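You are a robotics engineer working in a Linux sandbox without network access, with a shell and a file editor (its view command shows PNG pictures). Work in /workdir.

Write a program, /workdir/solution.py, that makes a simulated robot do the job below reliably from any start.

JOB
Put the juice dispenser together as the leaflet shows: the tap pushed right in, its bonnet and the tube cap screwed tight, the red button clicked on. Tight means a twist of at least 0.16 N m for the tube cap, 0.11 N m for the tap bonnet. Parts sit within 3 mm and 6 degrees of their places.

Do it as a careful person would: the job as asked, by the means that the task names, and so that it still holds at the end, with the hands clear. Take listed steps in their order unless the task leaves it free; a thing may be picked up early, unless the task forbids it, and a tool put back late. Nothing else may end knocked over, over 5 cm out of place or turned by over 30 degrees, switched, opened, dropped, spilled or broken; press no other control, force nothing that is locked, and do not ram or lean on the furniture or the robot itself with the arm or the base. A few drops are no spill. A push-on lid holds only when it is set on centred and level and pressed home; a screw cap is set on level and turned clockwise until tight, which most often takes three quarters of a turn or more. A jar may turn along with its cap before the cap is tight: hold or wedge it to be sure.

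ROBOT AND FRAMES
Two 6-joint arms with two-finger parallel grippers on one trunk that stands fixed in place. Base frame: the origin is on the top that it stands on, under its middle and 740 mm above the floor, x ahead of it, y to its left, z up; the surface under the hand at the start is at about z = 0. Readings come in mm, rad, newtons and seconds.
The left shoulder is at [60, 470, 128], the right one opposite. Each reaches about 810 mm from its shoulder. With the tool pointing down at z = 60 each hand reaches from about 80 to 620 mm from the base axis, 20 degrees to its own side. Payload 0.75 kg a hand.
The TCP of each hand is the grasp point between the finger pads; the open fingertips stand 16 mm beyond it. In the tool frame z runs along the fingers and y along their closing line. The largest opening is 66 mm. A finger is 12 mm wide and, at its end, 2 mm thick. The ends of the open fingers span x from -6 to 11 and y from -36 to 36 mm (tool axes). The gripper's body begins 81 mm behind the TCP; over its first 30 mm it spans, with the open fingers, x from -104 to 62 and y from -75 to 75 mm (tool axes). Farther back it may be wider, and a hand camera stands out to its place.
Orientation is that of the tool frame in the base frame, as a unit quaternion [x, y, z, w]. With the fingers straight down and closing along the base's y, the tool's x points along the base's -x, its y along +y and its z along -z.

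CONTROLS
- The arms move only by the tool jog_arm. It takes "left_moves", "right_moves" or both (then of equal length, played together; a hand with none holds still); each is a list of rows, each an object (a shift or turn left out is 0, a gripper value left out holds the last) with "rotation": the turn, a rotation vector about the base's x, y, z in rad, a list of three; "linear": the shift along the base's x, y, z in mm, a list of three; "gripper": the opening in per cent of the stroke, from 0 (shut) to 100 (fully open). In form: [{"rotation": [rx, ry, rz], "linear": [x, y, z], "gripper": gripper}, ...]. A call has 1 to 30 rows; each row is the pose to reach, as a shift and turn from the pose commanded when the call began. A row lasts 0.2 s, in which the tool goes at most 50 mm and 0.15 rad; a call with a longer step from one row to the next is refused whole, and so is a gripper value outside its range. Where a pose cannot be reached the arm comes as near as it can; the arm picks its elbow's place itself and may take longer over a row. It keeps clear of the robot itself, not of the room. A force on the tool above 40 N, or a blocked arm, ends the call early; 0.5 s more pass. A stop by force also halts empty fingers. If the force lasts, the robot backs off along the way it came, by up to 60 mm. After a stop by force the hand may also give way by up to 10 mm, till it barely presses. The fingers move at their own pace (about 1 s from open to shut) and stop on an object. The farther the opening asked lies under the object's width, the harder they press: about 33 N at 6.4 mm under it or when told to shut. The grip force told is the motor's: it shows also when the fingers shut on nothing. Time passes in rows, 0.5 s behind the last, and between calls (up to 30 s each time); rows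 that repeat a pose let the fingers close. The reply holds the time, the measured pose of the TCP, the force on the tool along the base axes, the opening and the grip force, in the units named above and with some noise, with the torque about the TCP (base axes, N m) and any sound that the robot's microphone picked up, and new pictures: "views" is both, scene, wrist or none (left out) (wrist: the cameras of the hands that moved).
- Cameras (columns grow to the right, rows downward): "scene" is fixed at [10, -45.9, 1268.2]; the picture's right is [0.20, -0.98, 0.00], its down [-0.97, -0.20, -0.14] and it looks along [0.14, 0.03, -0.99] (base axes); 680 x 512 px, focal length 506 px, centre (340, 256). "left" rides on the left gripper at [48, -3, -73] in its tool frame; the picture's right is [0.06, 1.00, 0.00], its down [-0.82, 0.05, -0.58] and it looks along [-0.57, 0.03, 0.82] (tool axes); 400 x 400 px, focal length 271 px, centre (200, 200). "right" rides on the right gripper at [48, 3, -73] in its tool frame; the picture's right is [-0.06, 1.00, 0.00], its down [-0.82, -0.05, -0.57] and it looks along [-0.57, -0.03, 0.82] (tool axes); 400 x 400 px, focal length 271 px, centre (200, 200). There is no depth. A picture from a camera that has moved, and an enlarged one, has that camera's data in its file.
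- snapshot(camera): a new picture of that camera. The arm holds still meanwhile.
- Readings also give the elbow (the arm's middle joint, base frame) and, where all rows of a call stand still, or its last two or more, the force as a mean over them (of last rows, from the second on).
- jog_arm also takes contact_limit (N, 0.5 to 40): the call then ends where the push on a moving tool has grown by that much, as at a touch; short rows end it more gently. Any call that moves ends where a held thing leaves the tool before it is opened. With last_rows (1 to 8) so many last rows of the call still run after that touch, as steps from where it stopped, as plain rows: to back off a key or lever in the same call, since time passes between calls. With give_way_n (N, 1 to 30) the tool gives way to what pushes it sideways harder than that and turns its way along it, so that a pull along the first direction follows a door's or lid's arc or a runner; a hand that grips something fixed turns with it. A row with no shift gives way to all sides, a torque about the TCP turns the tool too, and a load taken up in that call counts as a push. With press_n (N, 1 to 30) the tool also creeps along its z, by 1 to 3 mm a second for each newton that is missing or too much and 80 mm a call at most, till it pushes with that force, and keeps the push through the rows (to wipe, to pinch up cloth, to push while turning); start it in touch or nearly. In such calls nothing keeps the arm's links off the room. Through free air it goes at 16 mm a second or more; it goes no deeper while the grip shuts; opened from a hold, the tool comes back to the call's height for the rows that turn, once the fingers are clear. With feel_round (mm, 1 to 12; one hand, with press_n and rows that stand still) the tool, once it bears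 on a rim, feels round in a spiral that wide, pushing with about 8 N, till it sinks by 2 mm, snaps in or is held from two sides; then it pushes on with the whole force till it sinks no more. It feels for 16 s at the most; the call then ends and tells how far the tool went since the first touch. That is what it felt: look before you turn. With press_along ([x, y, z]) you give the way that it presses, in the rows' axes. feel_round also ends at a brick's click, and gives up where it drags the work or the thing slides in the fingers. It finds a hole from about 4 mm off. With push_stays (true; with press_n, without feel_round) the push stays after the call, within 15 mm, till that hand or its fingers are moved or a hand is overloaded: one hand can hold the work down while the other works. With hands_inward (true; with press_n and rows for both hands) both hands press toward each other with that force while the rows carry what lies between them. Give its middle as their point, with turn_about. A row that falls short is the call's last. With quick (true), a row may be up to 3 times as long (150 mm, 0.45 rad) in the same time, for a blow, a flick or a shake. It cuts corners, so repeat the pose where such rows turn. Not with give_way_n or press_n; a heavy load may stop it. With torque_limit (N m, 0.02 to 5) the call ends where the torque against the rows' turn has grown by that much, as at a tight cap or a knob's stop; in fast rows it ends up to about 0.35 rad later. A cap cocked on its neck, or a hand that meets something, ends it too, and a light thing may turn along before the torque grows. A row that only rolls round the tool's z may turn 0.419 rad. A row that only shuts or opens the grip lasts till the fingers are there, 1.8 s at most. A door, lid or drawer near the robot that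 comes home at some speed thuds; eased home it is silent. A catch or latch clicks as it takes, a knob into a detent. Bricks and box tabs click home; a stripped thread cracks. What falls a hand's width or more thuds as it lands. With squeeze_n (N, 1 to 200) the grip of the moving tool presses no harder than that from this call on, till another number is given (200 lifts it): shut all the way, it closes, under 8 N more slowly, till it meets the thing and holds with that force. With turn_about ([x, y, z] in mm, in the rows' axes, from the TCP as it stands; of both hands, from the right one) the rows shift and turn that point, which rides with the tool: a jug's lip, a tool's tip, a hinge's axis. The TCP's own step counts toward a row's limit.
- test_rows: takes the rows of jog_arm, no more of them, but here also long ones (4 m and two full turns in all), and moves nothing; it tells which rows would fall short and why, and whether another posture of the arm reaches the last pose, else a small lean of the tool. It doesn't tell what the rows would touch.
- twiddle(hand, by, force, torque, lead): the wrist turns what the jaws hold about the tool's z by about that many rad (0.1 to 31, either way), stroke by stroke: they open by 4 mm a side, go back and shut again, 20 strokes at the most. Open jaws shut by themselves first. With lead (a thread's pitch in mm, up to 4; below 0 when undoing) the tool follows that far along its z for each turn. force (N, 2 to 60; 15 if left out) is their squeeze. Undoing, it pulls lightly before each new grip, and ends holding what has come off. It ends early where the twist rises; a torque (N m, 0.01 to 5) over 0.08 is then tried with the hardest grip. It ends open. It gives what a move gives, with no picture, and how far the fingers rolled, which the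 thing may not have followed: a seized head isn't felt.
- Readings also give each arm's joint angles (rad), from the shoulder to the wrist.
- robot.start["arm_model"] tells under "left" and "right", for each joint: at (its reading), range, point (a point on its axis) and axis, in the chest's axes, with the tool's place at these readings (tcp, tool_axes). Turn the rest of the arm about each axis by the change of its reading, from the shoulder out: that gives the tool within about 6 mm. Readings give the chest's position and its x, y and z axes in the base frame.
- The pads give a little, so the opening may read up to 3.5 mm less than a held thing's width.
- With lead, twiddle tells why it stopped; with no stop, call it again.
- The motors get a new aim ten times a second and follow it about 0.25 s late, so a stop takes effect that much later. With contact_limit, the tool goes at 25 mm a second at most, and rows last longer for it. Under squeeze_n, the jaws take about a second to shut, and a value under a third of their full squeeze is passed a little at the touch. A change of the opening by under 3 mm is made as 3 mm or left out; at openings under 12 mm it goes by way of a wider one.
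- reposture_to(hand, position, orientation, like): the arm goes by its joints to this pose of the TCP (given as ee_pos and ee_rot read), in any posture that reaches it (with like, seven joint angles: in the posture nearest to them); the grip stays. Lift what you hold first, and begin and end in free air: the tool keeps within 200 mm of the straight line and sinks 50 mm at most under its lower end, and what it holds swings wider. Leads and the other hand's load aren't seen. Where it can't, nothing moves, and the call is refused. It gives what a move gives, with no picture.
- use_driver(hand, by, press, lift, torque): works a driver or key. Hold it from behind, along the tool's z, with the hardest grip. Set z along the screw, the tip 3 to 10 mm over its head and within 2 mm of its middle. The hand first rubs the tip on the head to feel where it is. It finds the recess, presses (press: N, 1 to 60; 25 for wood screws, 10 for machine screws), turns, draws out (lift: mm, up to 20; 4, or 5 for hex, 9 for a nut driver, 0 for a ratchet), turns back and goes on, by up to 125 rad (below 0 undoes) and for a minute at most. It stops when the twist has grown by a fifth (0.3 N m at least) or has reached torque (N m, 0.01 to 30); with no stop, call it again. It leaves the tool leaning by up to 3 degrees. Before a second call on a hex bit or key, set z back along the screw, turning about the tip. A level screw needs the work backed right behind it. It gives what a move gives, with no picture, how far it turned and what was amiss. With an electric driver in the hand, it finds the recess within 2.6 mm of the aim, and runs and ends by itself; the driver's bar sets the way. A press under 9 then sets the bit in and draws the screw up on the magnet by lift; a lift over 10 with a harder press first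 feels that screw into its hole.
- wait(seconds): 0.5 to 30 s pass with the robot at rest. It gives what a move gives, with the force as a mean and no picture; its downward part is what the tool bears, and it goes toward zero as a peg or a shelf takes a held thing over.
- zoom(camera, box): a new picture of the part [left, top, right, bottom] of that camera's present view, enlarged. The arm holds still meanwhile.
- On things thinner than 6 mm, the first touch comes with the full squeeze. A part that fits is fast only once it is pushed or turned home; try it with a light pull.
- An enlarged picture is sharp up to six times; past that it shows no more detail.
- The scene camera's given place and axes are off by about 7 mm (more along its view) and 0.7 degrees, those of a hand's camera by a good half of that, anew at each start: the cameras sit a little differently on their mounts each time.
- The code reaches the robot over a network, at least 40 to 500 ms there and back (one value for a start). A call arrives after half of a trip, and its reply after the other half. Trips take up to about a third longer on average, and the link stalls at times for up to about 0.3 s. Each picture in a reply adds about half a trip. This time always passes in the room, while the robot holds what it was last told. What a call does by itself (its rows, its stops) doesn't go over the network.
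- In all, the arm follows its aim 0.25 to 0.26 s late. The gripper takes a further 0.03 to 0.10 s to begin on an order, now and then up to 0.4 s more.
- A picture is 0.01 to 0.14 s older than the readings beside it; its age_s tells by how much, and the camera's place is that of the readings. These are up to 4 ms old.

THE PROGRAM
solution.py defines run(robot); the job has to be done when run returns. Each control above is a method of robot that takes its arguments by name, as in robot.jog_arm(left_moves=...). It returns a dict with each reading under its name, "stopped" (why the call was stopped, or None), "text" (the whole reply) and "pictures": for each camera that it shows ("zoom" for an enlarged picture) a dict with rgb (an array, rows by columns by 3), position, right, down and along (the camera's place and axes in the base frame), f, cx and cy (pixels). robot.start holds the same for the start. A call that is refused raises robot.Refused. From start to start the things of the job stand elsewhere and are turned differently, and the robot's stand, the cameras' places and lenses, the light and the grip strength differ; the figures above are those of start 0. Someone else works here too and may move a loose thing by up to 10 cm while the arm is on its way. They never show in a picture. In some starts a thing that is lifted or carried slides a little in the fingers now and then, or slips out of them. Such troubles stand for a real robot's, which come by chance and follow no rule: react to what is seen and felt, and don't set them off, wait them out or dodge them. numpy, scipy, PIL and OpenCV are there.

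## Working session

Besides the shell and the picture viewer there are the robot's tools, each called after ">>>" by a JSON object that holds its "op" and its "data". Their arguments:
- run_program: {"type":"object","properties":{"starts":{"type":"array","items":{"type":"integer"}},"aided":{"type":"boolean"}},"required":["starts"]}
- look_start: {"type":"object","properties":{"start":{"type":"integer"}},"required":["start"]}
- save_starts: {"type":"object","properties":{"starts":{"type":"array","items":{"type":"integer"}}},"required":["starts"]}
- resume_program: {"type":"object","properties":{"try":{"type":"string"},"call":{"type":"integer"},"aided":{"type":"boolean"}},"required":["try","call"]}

Start 0 reads:
time_s: 0.0
left_ee_pos: [364.0, 293.5, 263.2]
left_ee_rot: [0.0, 1.0, 0.004, -0.004]
left_contact_force: [-0.4, 0.4, 0.2]
left_moment: [-0.01, -0.02, 0.03]
left_finger_gap: 66.1
left_gripper_force: 0.2
left_joint angles: [0.527, -0.012, 0.0, 1.468, -0.002, 1.696, 0.525]
left_elbow: [108.1, 442.1, 428.9]
right_ee_pos: [284.2, -47.0, 261.2]
right_ee_rot: [-0.003, 1.0, -0.007, -0.004]
right_contact_force: [1.3, 1.1, 0.5]
right_moment: [-0.03, -0.02, -0.01]
right_finger_gap: 66.1
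right_gripper_force: 0.0
right_joint angles: [1.082, 0.515, 0.0, 0.712, 0.002, 1.932, 1.077]
right_elbow: [153.9, -294.0, 360.0]
chest position: [0.0, -0.0, 128.0]
chest axes: [[1.0, 0.0004, 0.0], [-0.0004, 1.0, 0.0], [0.0, 0.0, 1.0]]
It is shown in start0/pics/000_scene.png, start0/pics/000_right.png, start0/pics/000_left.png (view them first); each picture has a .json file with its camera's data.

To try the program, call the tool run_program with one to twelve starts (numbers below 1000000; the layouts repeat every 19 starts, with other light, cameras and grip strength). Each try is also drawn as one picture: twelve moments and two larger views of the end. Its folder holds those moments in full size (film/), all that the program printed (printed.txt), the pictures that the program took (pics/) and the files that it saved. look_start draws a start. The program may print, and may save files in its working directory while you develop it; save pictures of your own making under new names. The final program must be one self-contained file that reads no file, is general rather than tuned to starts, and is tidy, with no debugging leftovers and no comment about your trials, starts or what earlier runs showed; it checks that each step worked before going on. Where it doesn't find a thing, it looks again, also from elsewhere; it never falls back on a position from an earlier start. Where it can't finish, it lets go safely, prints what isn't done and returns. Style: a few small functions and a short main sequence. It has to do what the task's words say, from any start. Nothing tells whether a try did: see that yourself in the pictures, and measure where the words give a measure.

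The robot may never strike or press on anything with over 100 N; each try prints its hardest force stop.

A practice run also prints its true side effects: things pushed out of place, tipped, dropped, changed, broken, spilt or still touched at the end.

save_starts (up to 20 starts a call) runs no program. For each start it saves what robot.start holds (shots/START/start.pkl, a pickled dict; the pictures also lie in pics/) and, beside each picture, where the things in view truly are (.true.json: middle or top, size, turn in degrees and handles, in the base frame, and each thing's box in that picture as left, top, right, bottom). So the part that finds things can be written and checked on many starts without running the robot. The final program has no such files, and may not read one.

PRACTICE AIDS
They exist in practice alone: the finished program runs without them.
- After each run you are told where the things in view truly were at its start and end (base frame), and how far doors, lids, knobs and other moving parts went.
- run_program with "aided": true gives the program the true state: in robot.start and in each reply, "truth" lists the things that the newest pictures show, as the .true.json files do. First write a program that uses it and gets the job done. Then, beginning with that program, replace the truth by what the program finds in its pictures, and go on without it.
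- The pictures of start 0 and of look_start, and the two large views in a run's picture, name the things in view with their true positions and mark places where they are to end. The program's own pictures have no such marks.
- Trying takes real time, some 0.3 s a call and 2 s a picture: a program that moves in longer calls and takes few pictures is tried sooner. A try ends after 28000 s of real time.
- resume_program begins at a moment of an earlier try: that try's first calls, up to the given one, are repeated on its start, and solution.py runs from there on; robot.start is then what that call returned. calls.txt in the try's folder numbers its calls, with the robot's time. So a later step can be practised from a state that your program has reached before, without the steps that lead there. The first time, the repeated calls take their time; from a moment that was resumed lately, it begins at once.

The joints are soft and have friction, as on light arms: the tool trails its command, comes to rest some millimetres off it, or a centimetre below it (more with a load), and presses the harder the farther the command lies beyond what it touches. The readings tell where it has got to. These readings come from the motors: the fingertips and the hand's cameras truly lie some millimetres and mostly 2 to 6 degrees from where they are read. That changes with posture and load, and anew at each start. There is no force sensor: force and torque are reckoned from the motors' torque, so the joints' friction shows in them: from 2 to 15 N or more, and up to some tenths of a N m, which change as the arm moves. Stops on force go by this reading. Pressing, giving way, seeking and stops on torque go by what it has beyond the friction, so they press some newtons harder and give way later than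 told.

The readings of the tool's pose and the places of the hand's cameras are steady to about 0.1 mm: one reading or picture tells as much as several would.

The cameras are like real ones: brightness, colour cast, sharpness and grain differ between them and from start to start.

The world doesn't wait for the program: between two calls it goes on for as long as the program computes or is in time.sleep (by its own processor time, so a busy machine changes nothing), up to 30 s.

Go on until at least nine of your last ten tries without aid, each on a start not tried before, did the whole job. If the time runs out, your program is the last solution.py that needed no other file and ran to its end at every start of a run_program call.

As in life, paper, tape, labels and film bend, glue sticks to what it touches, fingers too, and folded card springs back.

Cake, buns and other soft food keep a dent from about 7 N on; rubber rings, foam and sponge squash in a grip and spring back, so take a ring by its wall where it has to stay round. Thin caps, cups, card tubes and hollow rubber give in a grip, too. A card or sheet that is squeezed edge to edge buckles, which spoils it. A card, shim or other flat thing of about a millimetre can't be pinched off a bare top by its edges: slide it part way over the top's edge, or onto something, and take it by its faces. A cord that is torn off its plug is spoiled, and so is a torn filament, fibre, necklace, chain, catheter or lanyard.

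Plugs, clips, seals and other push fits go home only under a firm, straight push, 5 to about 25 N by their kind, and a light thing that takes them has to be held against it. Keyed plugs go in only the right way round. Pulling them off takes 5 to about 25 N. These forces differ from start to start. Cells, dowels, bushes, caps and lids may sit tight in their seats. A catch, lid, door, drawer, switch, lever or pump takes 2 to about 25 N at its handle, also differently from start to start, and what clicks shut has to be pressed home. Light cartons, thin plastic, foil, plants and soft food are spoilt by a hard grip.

```bash
cd /workdir; ls -laR . | head -50; cat start0/pics/*.json; nproc; free -g; python3 -V
```

```text
.:
total 16
drwxr-xr-x  4 agent agent 4096 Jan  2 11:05 .
drwxr-xr-x 22 root  root  4096 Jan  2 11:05 ..
drwxr-xr-x  2 agent agent 4096 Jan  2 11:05 pics
drwxr-xr-x  3 agent agent 4096 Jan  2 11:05 start0

./pics:
total 8
drwxr-xr-x 2 agent agent 4096 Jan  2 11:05 .
drwxr-xr-x 4 agent agent 4096 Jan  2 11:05 ..

./start0:
total 12
drwxr-xr-x 3 agent agent 4096 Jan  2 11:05 .
drwxr-xr-x 4 agent agent 4096 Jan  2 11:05 ..
drwxr-xr-x 2 agent agent 4096 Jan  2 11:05 pics

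./start0/pics:
total 924
drwxr-xr-x 2 agent agent   4096 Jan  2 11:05 .
drwxr-xr-x 3 agent agent   4096 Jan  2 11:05 ..
-rw-r--r-- 1 agent agent    192 Jan  1  1970 000_left.json
-rw-r--r-- 1 agent agent 166508 Jan  1  1970 000_left.png
-rw-r--r-- 1 agent agent    197 Jan  1  1970 000_right.json
-rw-r--r-- 1 agent agent 206153 Jan  1  1970 000_right.png
-rw-r--r-- 1 agent agent    194 Jan  1  1970 000_scene.json
-rw-r--r-- 1 agent agent 545861 Jan  1  1970 000_scene.png
{"position": [315.9, 290.2, 337.2], "right": [-0.0606, 0.9981, 0.008], "down": [0.8215, 0.0453, 0.5684], "along": [0.567, 0.041, -0.8227], "f": 271.0, "cx": 200.0, "cy": 200.0, "age_s": 0.041}{"position": [236.6, -44.2, 334.0], "right": [0.0522, 0.9985, -0.0144], "down": [0.8222, -0.0348, 0.5681], "along": [0.5668, -0.0415, -0.8229], "f": 271.0, "cx": 200.0, "cy": 200.0, "age_s": 0.032}{"position": [10.0, -45.9, 1268.2], "right": [0.1998, -0.9798, 0.0], "down": [-0.9697, -0.1977, -0.1435], "along": [0.1406, 0.0287, -0.9896], "f": 505.9, "cx": 340.0, "cy": 256.0, "age_s": 0.09}2
               total        used        free      shared  buff/cache   available
Mem:               3           0           3           0           0           3
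Swap:              0           0           0
Python 3.13.15
```

View /workdir/start0/pics/000_scene.png

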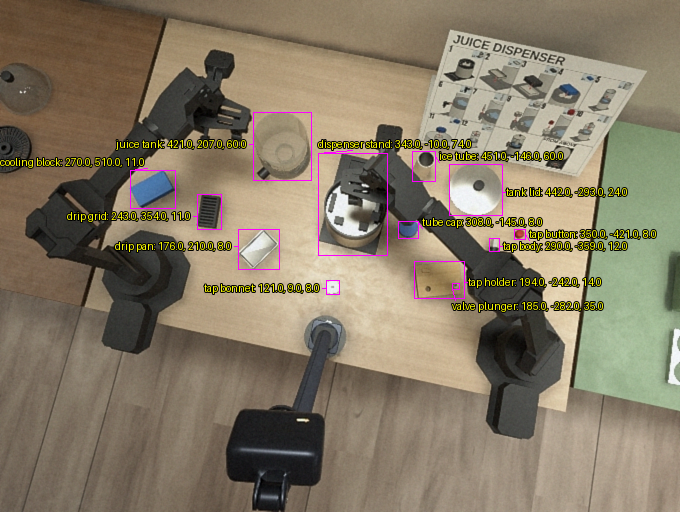

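View /workdir/start0/pics/000_right.png

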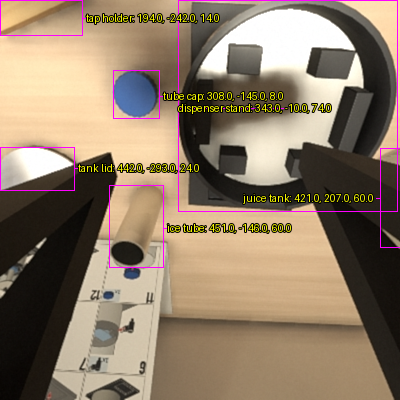

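View /workdir/start0/pics/000_left.png

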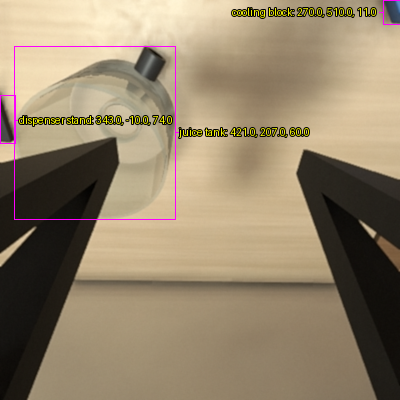

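```bash
cd /workdir; cat > solution.py <<'EOF'
import pickle, json
import numpy as np
from PIL import Image
def run(robot):
    s = robot.start
    for k,v in s.items():
        if k!='pictures': print(k, v)
    print(dir(robot))
    for i,box in enumerate([(410,20,660,190),(430,30,540,115),(530,45,650,135),(415,90,530,175),(510,100,630,185)]):
        r = robot.zoom(camera='scene', box=list(box))
        print(r['text'])
        print({k:(v if k!='rgb' else v.shape) for k,v in r['pictures']['zoom'].items()})
EOF
```

```text
(no output)
```

>>> {"op": "run_program", "data": {"starts": [0], "aided": true}}

```text
start 0: the program ran to its end; ended at 2 s after 5 calls; force stops 0; side effects: none; picture: runs/001_start0/film.png
truly, at the start (base frame, mm): dispenser stand middle [343.0, -10.0, 74.0], turned 88.0 degrees; drip pan middle [176.0, 210.0, 8.0], turned 147.0 degrees; drip grid middle [243.0, 354.0, 11.0], turned 5.0 degrees; cooling block middle [270.0, 510.0, 11.0], turned -48.0 degrees; juice tank middle [421.0, 207.0, 60.0], turned -122.0 degrees; tap body middle [290.0, -359.0, 12.0], turned 2.0 degrees; valve plunger middle [185.0, -282.0, 35.0], turned -72.0 degrees; ice tube middle [451.0, -146.0, 60.0], turned 159.0 degrees; tank lid middle [442.0, -293.0, 24.0], turned -85.0 degrees; tap bonnet middle [121.0, 9.0, 8.0], turned -121.0 degrees; tap button middle [350.0, -421.0, 8.0], turned 14.0 degrees; tube cap middle [308.0, -145.0, 8.0], turned -84.0 degrees; tap holder middle [194.0, -242.0, 14.0], turned -72.0 degrees
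truly, at the end (base frame, mm): dispenser stand middle [343.0, -10.0, 74.0], turned 88.0 degrees; drip pan middle [176.0, 210.0, 8.0], turned 147.0 degrees; drip grid middle [243.0, 354.0, 11.0], turned 5.0 degrees; cooling block middle [270.0, 510.0, 11.0], turned -48.0 degrees; juice tank middle [421.0, 207.0, 60.0], turned -122.0 degrees; tap body middle [290.0, -359.0, 12.0], turned 2.0 degrees; valve plunger middle [185.0, -282.0, 35.0], turned -72.0 degrees; ice tube middle [451.0, -146.0, 60.0], turned 159.0 degrees; tank lid middle [442.0, -293.0, 24.0], turned -85.0 degrees; tap bonnet middle [121.0, 9.0, 8.0], turned -121.0 degrees; tap button middle [350.0, -421.0, 8.0], turned 14.0 degrees; tube cap middle [308.0, -145.0, 8.0], turned -84.0 degrees; tap holder middle [194.0, -242.0, 14.0], turned -72.0 degrees
470.0, 0.0], [60.0, -470.0, 0.0], [153.6, -293.8, 231.9], [241.9, -127.5, 299.3], [286.1, -44.4, 333.0], [285.0, -45.8, 228.3]], 'axis': [[0.0, 0.0, 1.0], [-0.8832, 0.4691, 0.0], [0.0, 0.0, 0.0], [-0.8832, 0.4691, 0.0], [0.4416, 0.8314, 0.3372], [-0.8835, 0.4684, 0.0021], [-0.0098, -0.0139, -0.9999]], 'slides': [False, False, False, False, False, False, False], 'tcp': [284.2, -47.1, 133.3], 'tool_axes': [[-0.9999, -0.0055, 0.0091], [-0.0056, 0.9999, -0.0139], [-0.009, -0.0139, -0.9999]]}}
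['Refused', '__class__', '__copy__', '__deepcopy__', '__delattr__', '__dict__', '__dir__', '__doc__', '__eq__', '__firstlineno__', '__format__', '__ge__', '__getattr__', '__getattribute__', '__getstate__', '__gt__', '__hash__', '__init__', '__init_subclass__', '__le__', '__lt__', '__module__', '__ne__', '__new__', '__reduce__', '__reduce_ex__', '__repr__', '__setattr__', '__sizeof__', '__static_attributes__', '__str__', '__subclasshook__', '__weakref__', '_answer', '_n', 'start']
2.72 times; it has an f, cx and cy of its own
{'position': array([  10. ,  -45.9, 1268.2]), 'right': array([ 0.1998, -0.9798,  0.    ]), 'down': array([-0.9697, -0.1977, -0.1435]), 'along': array([ 0.1406,  0.0287, -0.9896]), 'f': 1376.2, 'cx': -190.4, 'cy': 666.7, 'age_s': 0.09, 'rgb': (512, 680, 3)}
6.02 times; it has an f, cx and cy of its own
{'position': array([  10. ,  -45.9, 1268.2]), 'right': array([ 0.1998, -0.9798,  0.    ]), 'down': array([-0.9697, -0.1977, -0.1435]), 'along': array([ 0.1406,  0.0287, -0.9896]), 'f': 3047.6, 'cx': -533.4, 'cy': 1361.3, 'age_s': 0.13, 'rgb': (512, 680, 3)}
5.67 times; it has an f, cx and cy of its own
{'position': array([  10. ,  -45.9, 1268.2]), 'right': array([ 0.1998, -0.9798,  0.    ]), 'down': array([-0.9697, -0.1977, -0.1435]), 'along': array([ 0.1406,  0.0287, -0.9896]), 'f': 2867.0, 'cx': -1076.7, 'cy': 1196.7, 'age_s': 0.103, 'rgb': (512, 680, 3)}
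5.91 times; it has an f, cx and cy of its own
{'position': array([  10. ,  -45.9, 1268.2]), 'right': array([ 0.1998, -0.9798,  0.    ]), 'down': array([-0.9697, -0.1977, -0.1435]), 'along': array([ 0.1406,  0.0287, -0.9896]), 'f': 2991.7, 'cx': -443.5, 'cy': 986.3, 'age_s': 0.096, 'rgb': (512, 680, 3)}
5.67 times; it has an f, cx and cy of its own
{'position': array([  10. ,  -45.9, 1268.2]), 'right': array([ 0.1998, -0.9798,  0.    ]), 'down': array([-0.9697, -0.1977, -0.1435]), 'along': array([ 0.1406,  0.0287, -0.9896]), 'f': 2867.0, 'cx': -963.3, 'cy': 899.2, 'age_s': 0.108, 'rgb': (512, 680, 3)}
```

>>> {"op": "save_starts", "data": {"starts": [0,1,2,3,4,5,6,7,8,9,10,11,12,13,14,15,16,17,18]}}

```text
shots/0: start.pkl, pics/000_scene.true.json, pics/000_right.true.json, pics/000_left.true.json
shots/1: start.pkl, pics/000_scene.true.json, pics/000_right.true.json, pics/000_left.true.json
shots/2: start.pkl, pics/000_scene.true.json, pics/000_right.true.json, pics/000_left.true.json
shots/3: start.pkl, pics/000_scene.true.json, pics/000_right.true.json, pics/000_left.true.json
shots/4: start.pkl, pics/000_scene.true.json, pics/000_right.true.json, pics/000_left.true.json
shots/5: start.pkl, pics/000_scene.true.json, pics/000_right.true.json, pics/000_left.true.json
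shots/6: start.pkl, pics/000_scene.true.json, pics/000_right.true.json, pics/000_left.true.json
shots/7: start.pkl, pics/000_scene.true.json, pics/000_right.true.json, pics/000_left.true.json
shots/8: start.pkl, pics/000_scene.true.json, pics/000_right.true.json, pics/000_left.true.json
shots/9: start.pkl, pics/000_scene.true.json, pics/000_right.true.json, pics/000_left.true.json
shots/10: start.pkl, pics/000_scene.true.json, pics/000_right.true.json, pics/000_left.true.json
shots/11: start.pkl, pics/000_scene.true.json, pics/000_right.true.json, pics/000_left.true.json
shots/12: start.pkl, pics/000_scene.true.json, pics/000_right.true.json, pics/000_left.true.json
shots/13: start.pkl, pics/000_scene.true.json, pics/000_right.true.json, pics/000_left.true.json
shots/14: start.pkl, pics/000_scene.true.json, pics/000_right.true.json, pics/000_left.true.json
shots/15: start.pkl, pics/000_scene.true.json, pics/000_right.true.json, pics/000_left.true.json
shots/16: start.pkl, pics/000_scene.true.json, pics/000_right.true.json, pics/000_left.true.json
shots/17: start.pkl, pics/000_scene.true.json, pics/000_right.true.json, pics/000_left.true.json
shots/18: start.pkl, pics/000_scene.true.json, pics/000_right.true.json, pics/000_left.true.json
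```

```bash
cd /workdir; ls -R runs/001_start0; cat runs/001_start0/printed.txt | cut -c1-6000; cat shots/0/pics/000_scene.true.json
```

```text
runs/001_start0:
calls.txt
film
film.png
pics
printed.txt
solution.py

runs/001_start0/film:
00_0s.png
01_0s.png
02_0s.png
03_0s.png
04_0s.png
05_0s.png
06_2s.png
07_2s.png
08_2s.png
09_2s.png
10_2s.png
11_2s.png

runs/001_start0/pics:
000_left.json
000_left.png
000_right.json
000_right.png
000_scene.json
000_scene.png
001_zoom.json
001_zoom.png
002_zoom.json
002_zoom.png
003_zoom.json
003_zoom.png
004_zoom.json
004_zoom.png
005_zoom.json
005_zoom.png
stopped None
text time_s: 0.0
left_ee_pos: [364.0, 293.5, 263.2]
left_ee_rot: [0.0, 1.0, 0.004, -0.004]
left_contact_force: [-0.4, 0.4, 0.2]
left_moment: [-0.01, -0.02, 0.03]
left_finger_gap: 66.1
left_gripper_force: 0.2
left_joint angles: [0.527, -0.012, 0.0, 1.468, -0.002, 1.696, 0.525]
left_elbow: [108.1, 442.1, 428.9]
right_ee_pos: [284.2, -47.0, 261.2]
right_ee_rot: [-0.003, 1.0, -0.007, -0.004]
right_contact_force: [1.3, 1.1, 0.5]
right_moment: [-0.03, -0.02, -0.01]
right_finger_gap: 66.1
right_gripper_force: 0.0
right_joint angles: [1.082, 0.515, 0.0, 0.712, 0.002, 1.932, 1.077]
right_elbow: [153.9, -294.0, 360.0]
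chest position: [0.0, -0.0, 128.0]
chest axes: [[1.0, 0.0004, 0.0], [-0.0004, 1.0, 0.0], [0.0, 0.0, 1.0]]
time_s 0.0
left_ee_pos [364.0, 293.5, 263.2]
left_ee_rot [0.0, 1.0, 0.004, -0.004]
left_contact_force [-0.4, 0.4, 0.2]
left_moment [-0.01, -0.02, 0.03]
left_finger_gap 66.1
left_gripper_force 0.2
left_joint angles [0.527, -0.012, 0.0, 1.468, -0.002, 1.696, 0.525]
left_elbow [108.1, 442.1, 428.9]
right_ee_pos [284.2, -47.0, 261.2]
right_ee_rot [-0.003, 1.0, -0.007, -0.004]
right_contact_force [1.3, 1.1, 0.5]
right_moment [-0.03, -0.02, -0.01]
right_finger_gap 66.1
right_gripper_force 0.0
right_joint angles [1.082, 0.515, 0.0, 0.712, 0.002, 1.932, 1.077]
right_elbow [153.9, -294.0, 360.0]
chest position [0.0, -0.0, 128.0]
chest axes [[1.0, 0.0004, 0.0], [-0.0004, 1.0, 0.0], [0.0, 0.0, 1.0]]
truth [{'name': 'dispenser stand', 'centre': [343.0, -10.0, 74.0], 'size': [148.0, 236.0, 147.0], 'yaw': 88.0, 'tilt': 0, 'foot_top_z': [0.0, 147.0]}, {'name': 'drip pan', 'centre': [176.0, 210.0, 8.0], 'size': [90.0, 56.0, 16.0], 'yaw': 147.0, 'tilt': 0, 'foot_top_z': [0.0, 16.0]}, {'name': 'drip grid', 'centre': [243.0, 354.0, 11.0], 'size': [80.0, 46.0, 21.0], 'yaw': 5.0, 'tilt': 0, 'foot_top_z': [0.0, 21.0]}, {'name': 'cooling block', 'centre': [270.0, 510.0, 11.0], 'size': [95.0, 56.0, 21.0], 'yaw': -48.0, 'tilt': 0, 'foot_top_z': [0.0, 21.0]}, {'name': 'juice tank', 'centre': [421.0, 207.0, 60.0], 'size': [130.0, 153.0, 120.0], 'yaw': -122.0, 'tilt': 0, 'foot_top_z': [0.0, 120.0]}, {'name': 'tap body', 'centre': [290.0, -359.0, 12.0], 'size': [25.0, 68.0, 56.0], 'yaw': 2.0, 'tilt': 90, 'foot_top_z': [-1.0, 25.0]}, {'name': 'valve plunger', 'centre': [185.0, -282.0, 35.0], 'size': [12.0, 12.0, 50.0], 'yaw': -72.0, 'tilt': 0, 'foot_top_z': [10.0, 60.0]}, {'name': 'ice tube', 'centre':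 [451.0, -146.0, 60.0], 'size': [40.0, 40.0, 120.0], 'yaw': 159.0, 'tilt': 0, 'foot_top_z': [0.0, 120.0]}, {'name': 'tank lid', 'centre': [442.0, -293.0, 24.0], 'size': [134.0, 134.0, 47.0], 'yaw': -85.0, 'tilt': 0, 'foot_top_z': [0.0, 47.0]}, {'name': 'tap bonnet', 'centre': [121.0, 9.0, 8.0], 'size': [33.0, 33.0, 16.0], 'yaw': -121.0, 'tilt': 0, 'foot_top_z': [0.0, 16.0]}, {'name': 'tap button', 'centre': [350.0, -421.0, 8.0], 'size': [22.0, 22.0, 16.0], 'yaw': 14.0, 'tilt': 0, 'foot_top_z': [0.0, 16.0]}, {'name': 'tube cap', 'centre': [308.0, -145.0, 8.0], 'size': [49.0, 49.0, 16.0], 'yaw': -84.0, 'tilt': 0, 'foot_top_z': [0.0, 16.0]}, {'name': 'tap holder', 'centre': [194.0, -242.0, 14.0], 'size': [110.0, 80.0, 29.0], 'yaw': -72.0, 'tilt': 0, 'foot_top_z': [0.0, 29.0]}]
arm_model {'left': {'at': [0.52709, -0.01169, 0.0, 1.468, -0.00175, 1.69698, 0.52482], 'range': [[-3.05433, 3.05433], [-1.81514, 1.22173], [0.0, 0.0], [0.03491, 3.10669], [-3.05433, 3.05433], [-1.8326, 2.19911], [-3.05433, 3.05433]], 'point': [[60.0, 470.0, -48.0], [60.0, 470.0, 0.0], [60.0, 470.0, 0.0], [108.4, 441.8, 300.7], [280.2, 341.9, 323.6], [366.0, 291.9, 335.0], [365.1, 292.7, 230.2]], 'axis': [[0.0, 0.0, -1.0], [0.503, 0.8643, 0.0], [0.0, 0.0, 0.0], [0.503, 0.8643, 0.0], [-0.8586, 0.4997, -0.1142], [0.5028, 0.8644, 0.0017], [0.0092, -0.0073, 0.9999]], 'slides': [False, False, False, False, False, False, False], 'tcp': [364.3, 293.4, 135.2], 'tool_axes': [[-1.0, 0.0011, 0.0084], [0.0012, 1.0, 0.0073], [-0.0084, 0.0073, -0.9999]]}, 'right': {'at': [1.08263, 0.5147, 0.0, 0.71209, 0.00227, 1.93156, 1.07704], 'range': [[-3.05433, 3.05433], [-1.81514, 1.22173], [0.0, 0.0], [0.03491, 3.10669], [-3.05433, 3.05433], [-1.8326, 2.19911], [-3.05433, 3.05433]], 'point': [[60.0, -470.0, -48.0], [60.0, -470.0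, 0.0], [60.0, -470.0, 0.0], [153.6, -293.8, 231.9], [241.9, -127.5, 299.3], [286.1, -44.4, 333.0], [285.0, -45.8, 228.3]], 'axis': [[0.0, 0.0, 1.0], [-0.8832, 0.4691, 0.0], [0.0, 0.0, 0.0], [-0.8832, 0.4691, 0.0], [0.4416, 0.8314, 0.3372], [-0.8835, 0.4684, 0.0021], [-0.0098, -0.0139, -0.9999]], 'slides': [False, False, False, False, False, False, False], 'tcp': [284.2, -47.1, 133.3], 'tool_axes': [[-0.9999, -0.0055, 0.0091], [-0.0056, 0.9999, -0.0139], [-0.009, -0.0139, -0.9999]]}}
['Refused', '__class__', '__copy__', '__deepcopy__', '__delattr__', '__dict__', '__dir__', '__doc__', '__eq__', '__firstlineno__', '__format__', '__ge__', '__getattr__', '__getattribute__', '__getstate__', '__gt__', '__hash__', '__init__', '__init_subclass__', '__le__', '__lt__', '__module__', '__ne__', '__new__', '__reduce__', '__reduce_ex__', '__repr__', '__setattr__', '__sizeof__', '__static_attributes__', '__str__', '__subclasshook__', '__weakref__', '_answer', '_n', 'start']
2.72 times; it has an f, cx and cy of its own
{'position': array([  10. ,  -45.9, 1268.2]), 'right': array([ 0.1998, -0.9798,  0.    ]), 'down': array([-0.9697, -0.1977, -0.1435]), 'along': array([ 0.1406,  0.0287, -0.9896]), 'f': 1376.2, 'cx': -190.4, 'cy': 666.7, 'age_s': 0.09, 'rgb': (512, 680, 3)}
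6.02 times; it has an f, cx and cy of its own
{'position': array([  10. ,  -45.9, 1268.2]), 'right': array([ 0.1998, -0.9798,  0.    ]), 'down': array([-0.9697, -0.1977, -0.1435]), 'along': array([ 0.1406,  0.0287, -0.9896]), 'f': 3047.6, 'cx': -533.4, 'cy': 1361.3, 'age_s': 0.13, 'rgb': (512, 680, 3)}
5.67 times; it has an f, cx and cy of its own
{'position': array([  10. ,  -45.9, 1268.2]), 'right': array([ 0.1998, -0.9798,  0.    ]), 'down': array([-0.9697, -0.1977, -0.1435]), 'along': array([ 0.1406,  0.0287, -0.9896]), 'f': 2867.0, 'cx': -1076.7, 'cy': 1196.7, 'age_s': 0.103, 'rgb': (512, 680, 3)}
5.91 times; it has an f, cx and cy of its own
{'position': array([  10. ,  -45.9, 1268.2]), 'right': array([ 0.1998, -0.9798,  0.    ]), 'down': array([-0.9697, -0.1977, -0.1435]), 'along': array([ 0.1406,  0.0287, -0.9896]), 'f': 2991.7, 'cx': -443.5, 'cy': 986.3, 'age_s': 0.096, 'rgb': (512, 680, 3)}
5.67 times; it has an f, cx and cy of its own
{'position': array([  10. ,  -45.9, 1268.2]), 'right': array([ 0.1998, -0.9798,  0.    ]), 'down': array([-0.9697, -0.1977, -0.1435]), 'along': array([ 0.1406,  0.0287, -0.9896]), 'f': 2867.0, 'cx': -963.3, 'cy': 899.2, 'age_s': 0.108, 'rgb': (512, 680, 3)}
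{"time_s": 0.0, "things": [{"name": "dispenser stand", "centre": [343.0, -10.0, 74.0], "size": [148.0, 236.0, 147.0], "yaw": 88.0, "tilt": 0, "foot_top_z": [0.0, 147.0], "box": [318, 153, 387, 255]}, {"name": "drip pan", "centre": [176.0, 210.0, 8.0], "size": [90.0, 56.0, 16.0], "yaw": 147.0, "tilt": 0, "foot_top_z": [0.0, 16.0], "box": [238, 229, 279, 269]}, {"name": "drip grid", "centre": [243.0, 354.0, 11.0], "size": [80.0, 46.0, 21.0], "yaw": 5.0, "tilt": 0, "foot_top_z": [0.0, 21.0], "box": [197, 194, 221, 229]}, {"name": "cooling block", "centre": [270.0, 510.0, 11.0], "size": [95.0, 56.0, 21.0], "yaw": -48.0, "tilt": 0, "foot_top_z": [0.0, 21.0], "box": [130, 170, 175, 208]}, {"name": "juice tank", "centre": [421.0, 207.0, 60.0], "size": [130.0, 153.0, 120.0], "yaw": -122.0, "tilt": 0, "foot_top_z": [0.0, 120.0], "box": [253, 112, 311, 180]}, {"name": "tap body", "centre": [290.0, -359.0, 12.0], "size": [25.0, 68.0, 56.0], "yaw": 2.0, "tilt": 90, "foot_top_z": [-1.0, 25.0], "box": [489, 238, 499, 251]}, {"name": "valve plunger", "centre": [185.0, -282.0, 35.0], "size": [12.0, 12.0, 50.0], "yaw": -72.0, "tilt": 0, "foot_top_z": [10.0, 60.0], "box": [452, 283, 459, 289]}, {"name": "ice tube", "centre": [451.0, -146.0, 60.0], "size": [40.0, 40.0, 120.0], "yaw": 159.0, "tilt": 0, "foot_top_z": [0.0, 120.0], "box": [412, 151, 435, 181]}, {"name": "tank lid", "centre": [442.0, -293.0, 24.0], "size": [134.0, 134.0, 47.0], "yaw": -85.0, "tilt": 0, "foot_top_z": [0.0, 47.0], "box": [449, 164, 502, 215]}, {"name": "tap bonnet", "centre": [121.0, 9.0, 8.0], "size": [33.0, 33.0, 16.0], "yaw": -121.0, "tilt": 0, "foot_top_z": [0.0, 16.0], "box": [326, 280, 339, 294]}, {"name": "tap button", "centre": [350.0, -421.0, 8.0], "size": [22.0, 22.0, 16.0], "yaw": 14.0, "tilt": 0, "foot_top_z":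 [0.0, 16.0], "box": [514, 229, 525, 239]}, {"name": "tube cap", "centre": [308.0, -145.0, 8.0], "size": [49.0, 49.0, 16.0], "yaw": -84.0, "tilt": 0, "foot_top_z": [0.0, 16.0], "box": [398, 221, 418, 238]}, {"name": "tap holder", "centre": [194.0, -242.0, 14.0], "size": [110.0, 80.0, 29.0], "yaw": -72.0, "tilt": 0, "foot_top_z": [0.0, 29.0], "box": [414, 261, 464, 298]}]}
```

View /workdir/runs/001_start0/pics/001_zoom.png

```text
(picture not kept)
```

View /workdir/runs/001_start0/pics/002_zoom.png

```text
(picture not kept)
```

View /workdir/runs/001_start0/pics/003_zoom.png

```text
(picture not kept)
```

View /workdir/runs/001_start0/pics/004_zoom.png

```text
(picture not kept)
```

View /workdir/runs/001_start0/pics/005_zoom.png

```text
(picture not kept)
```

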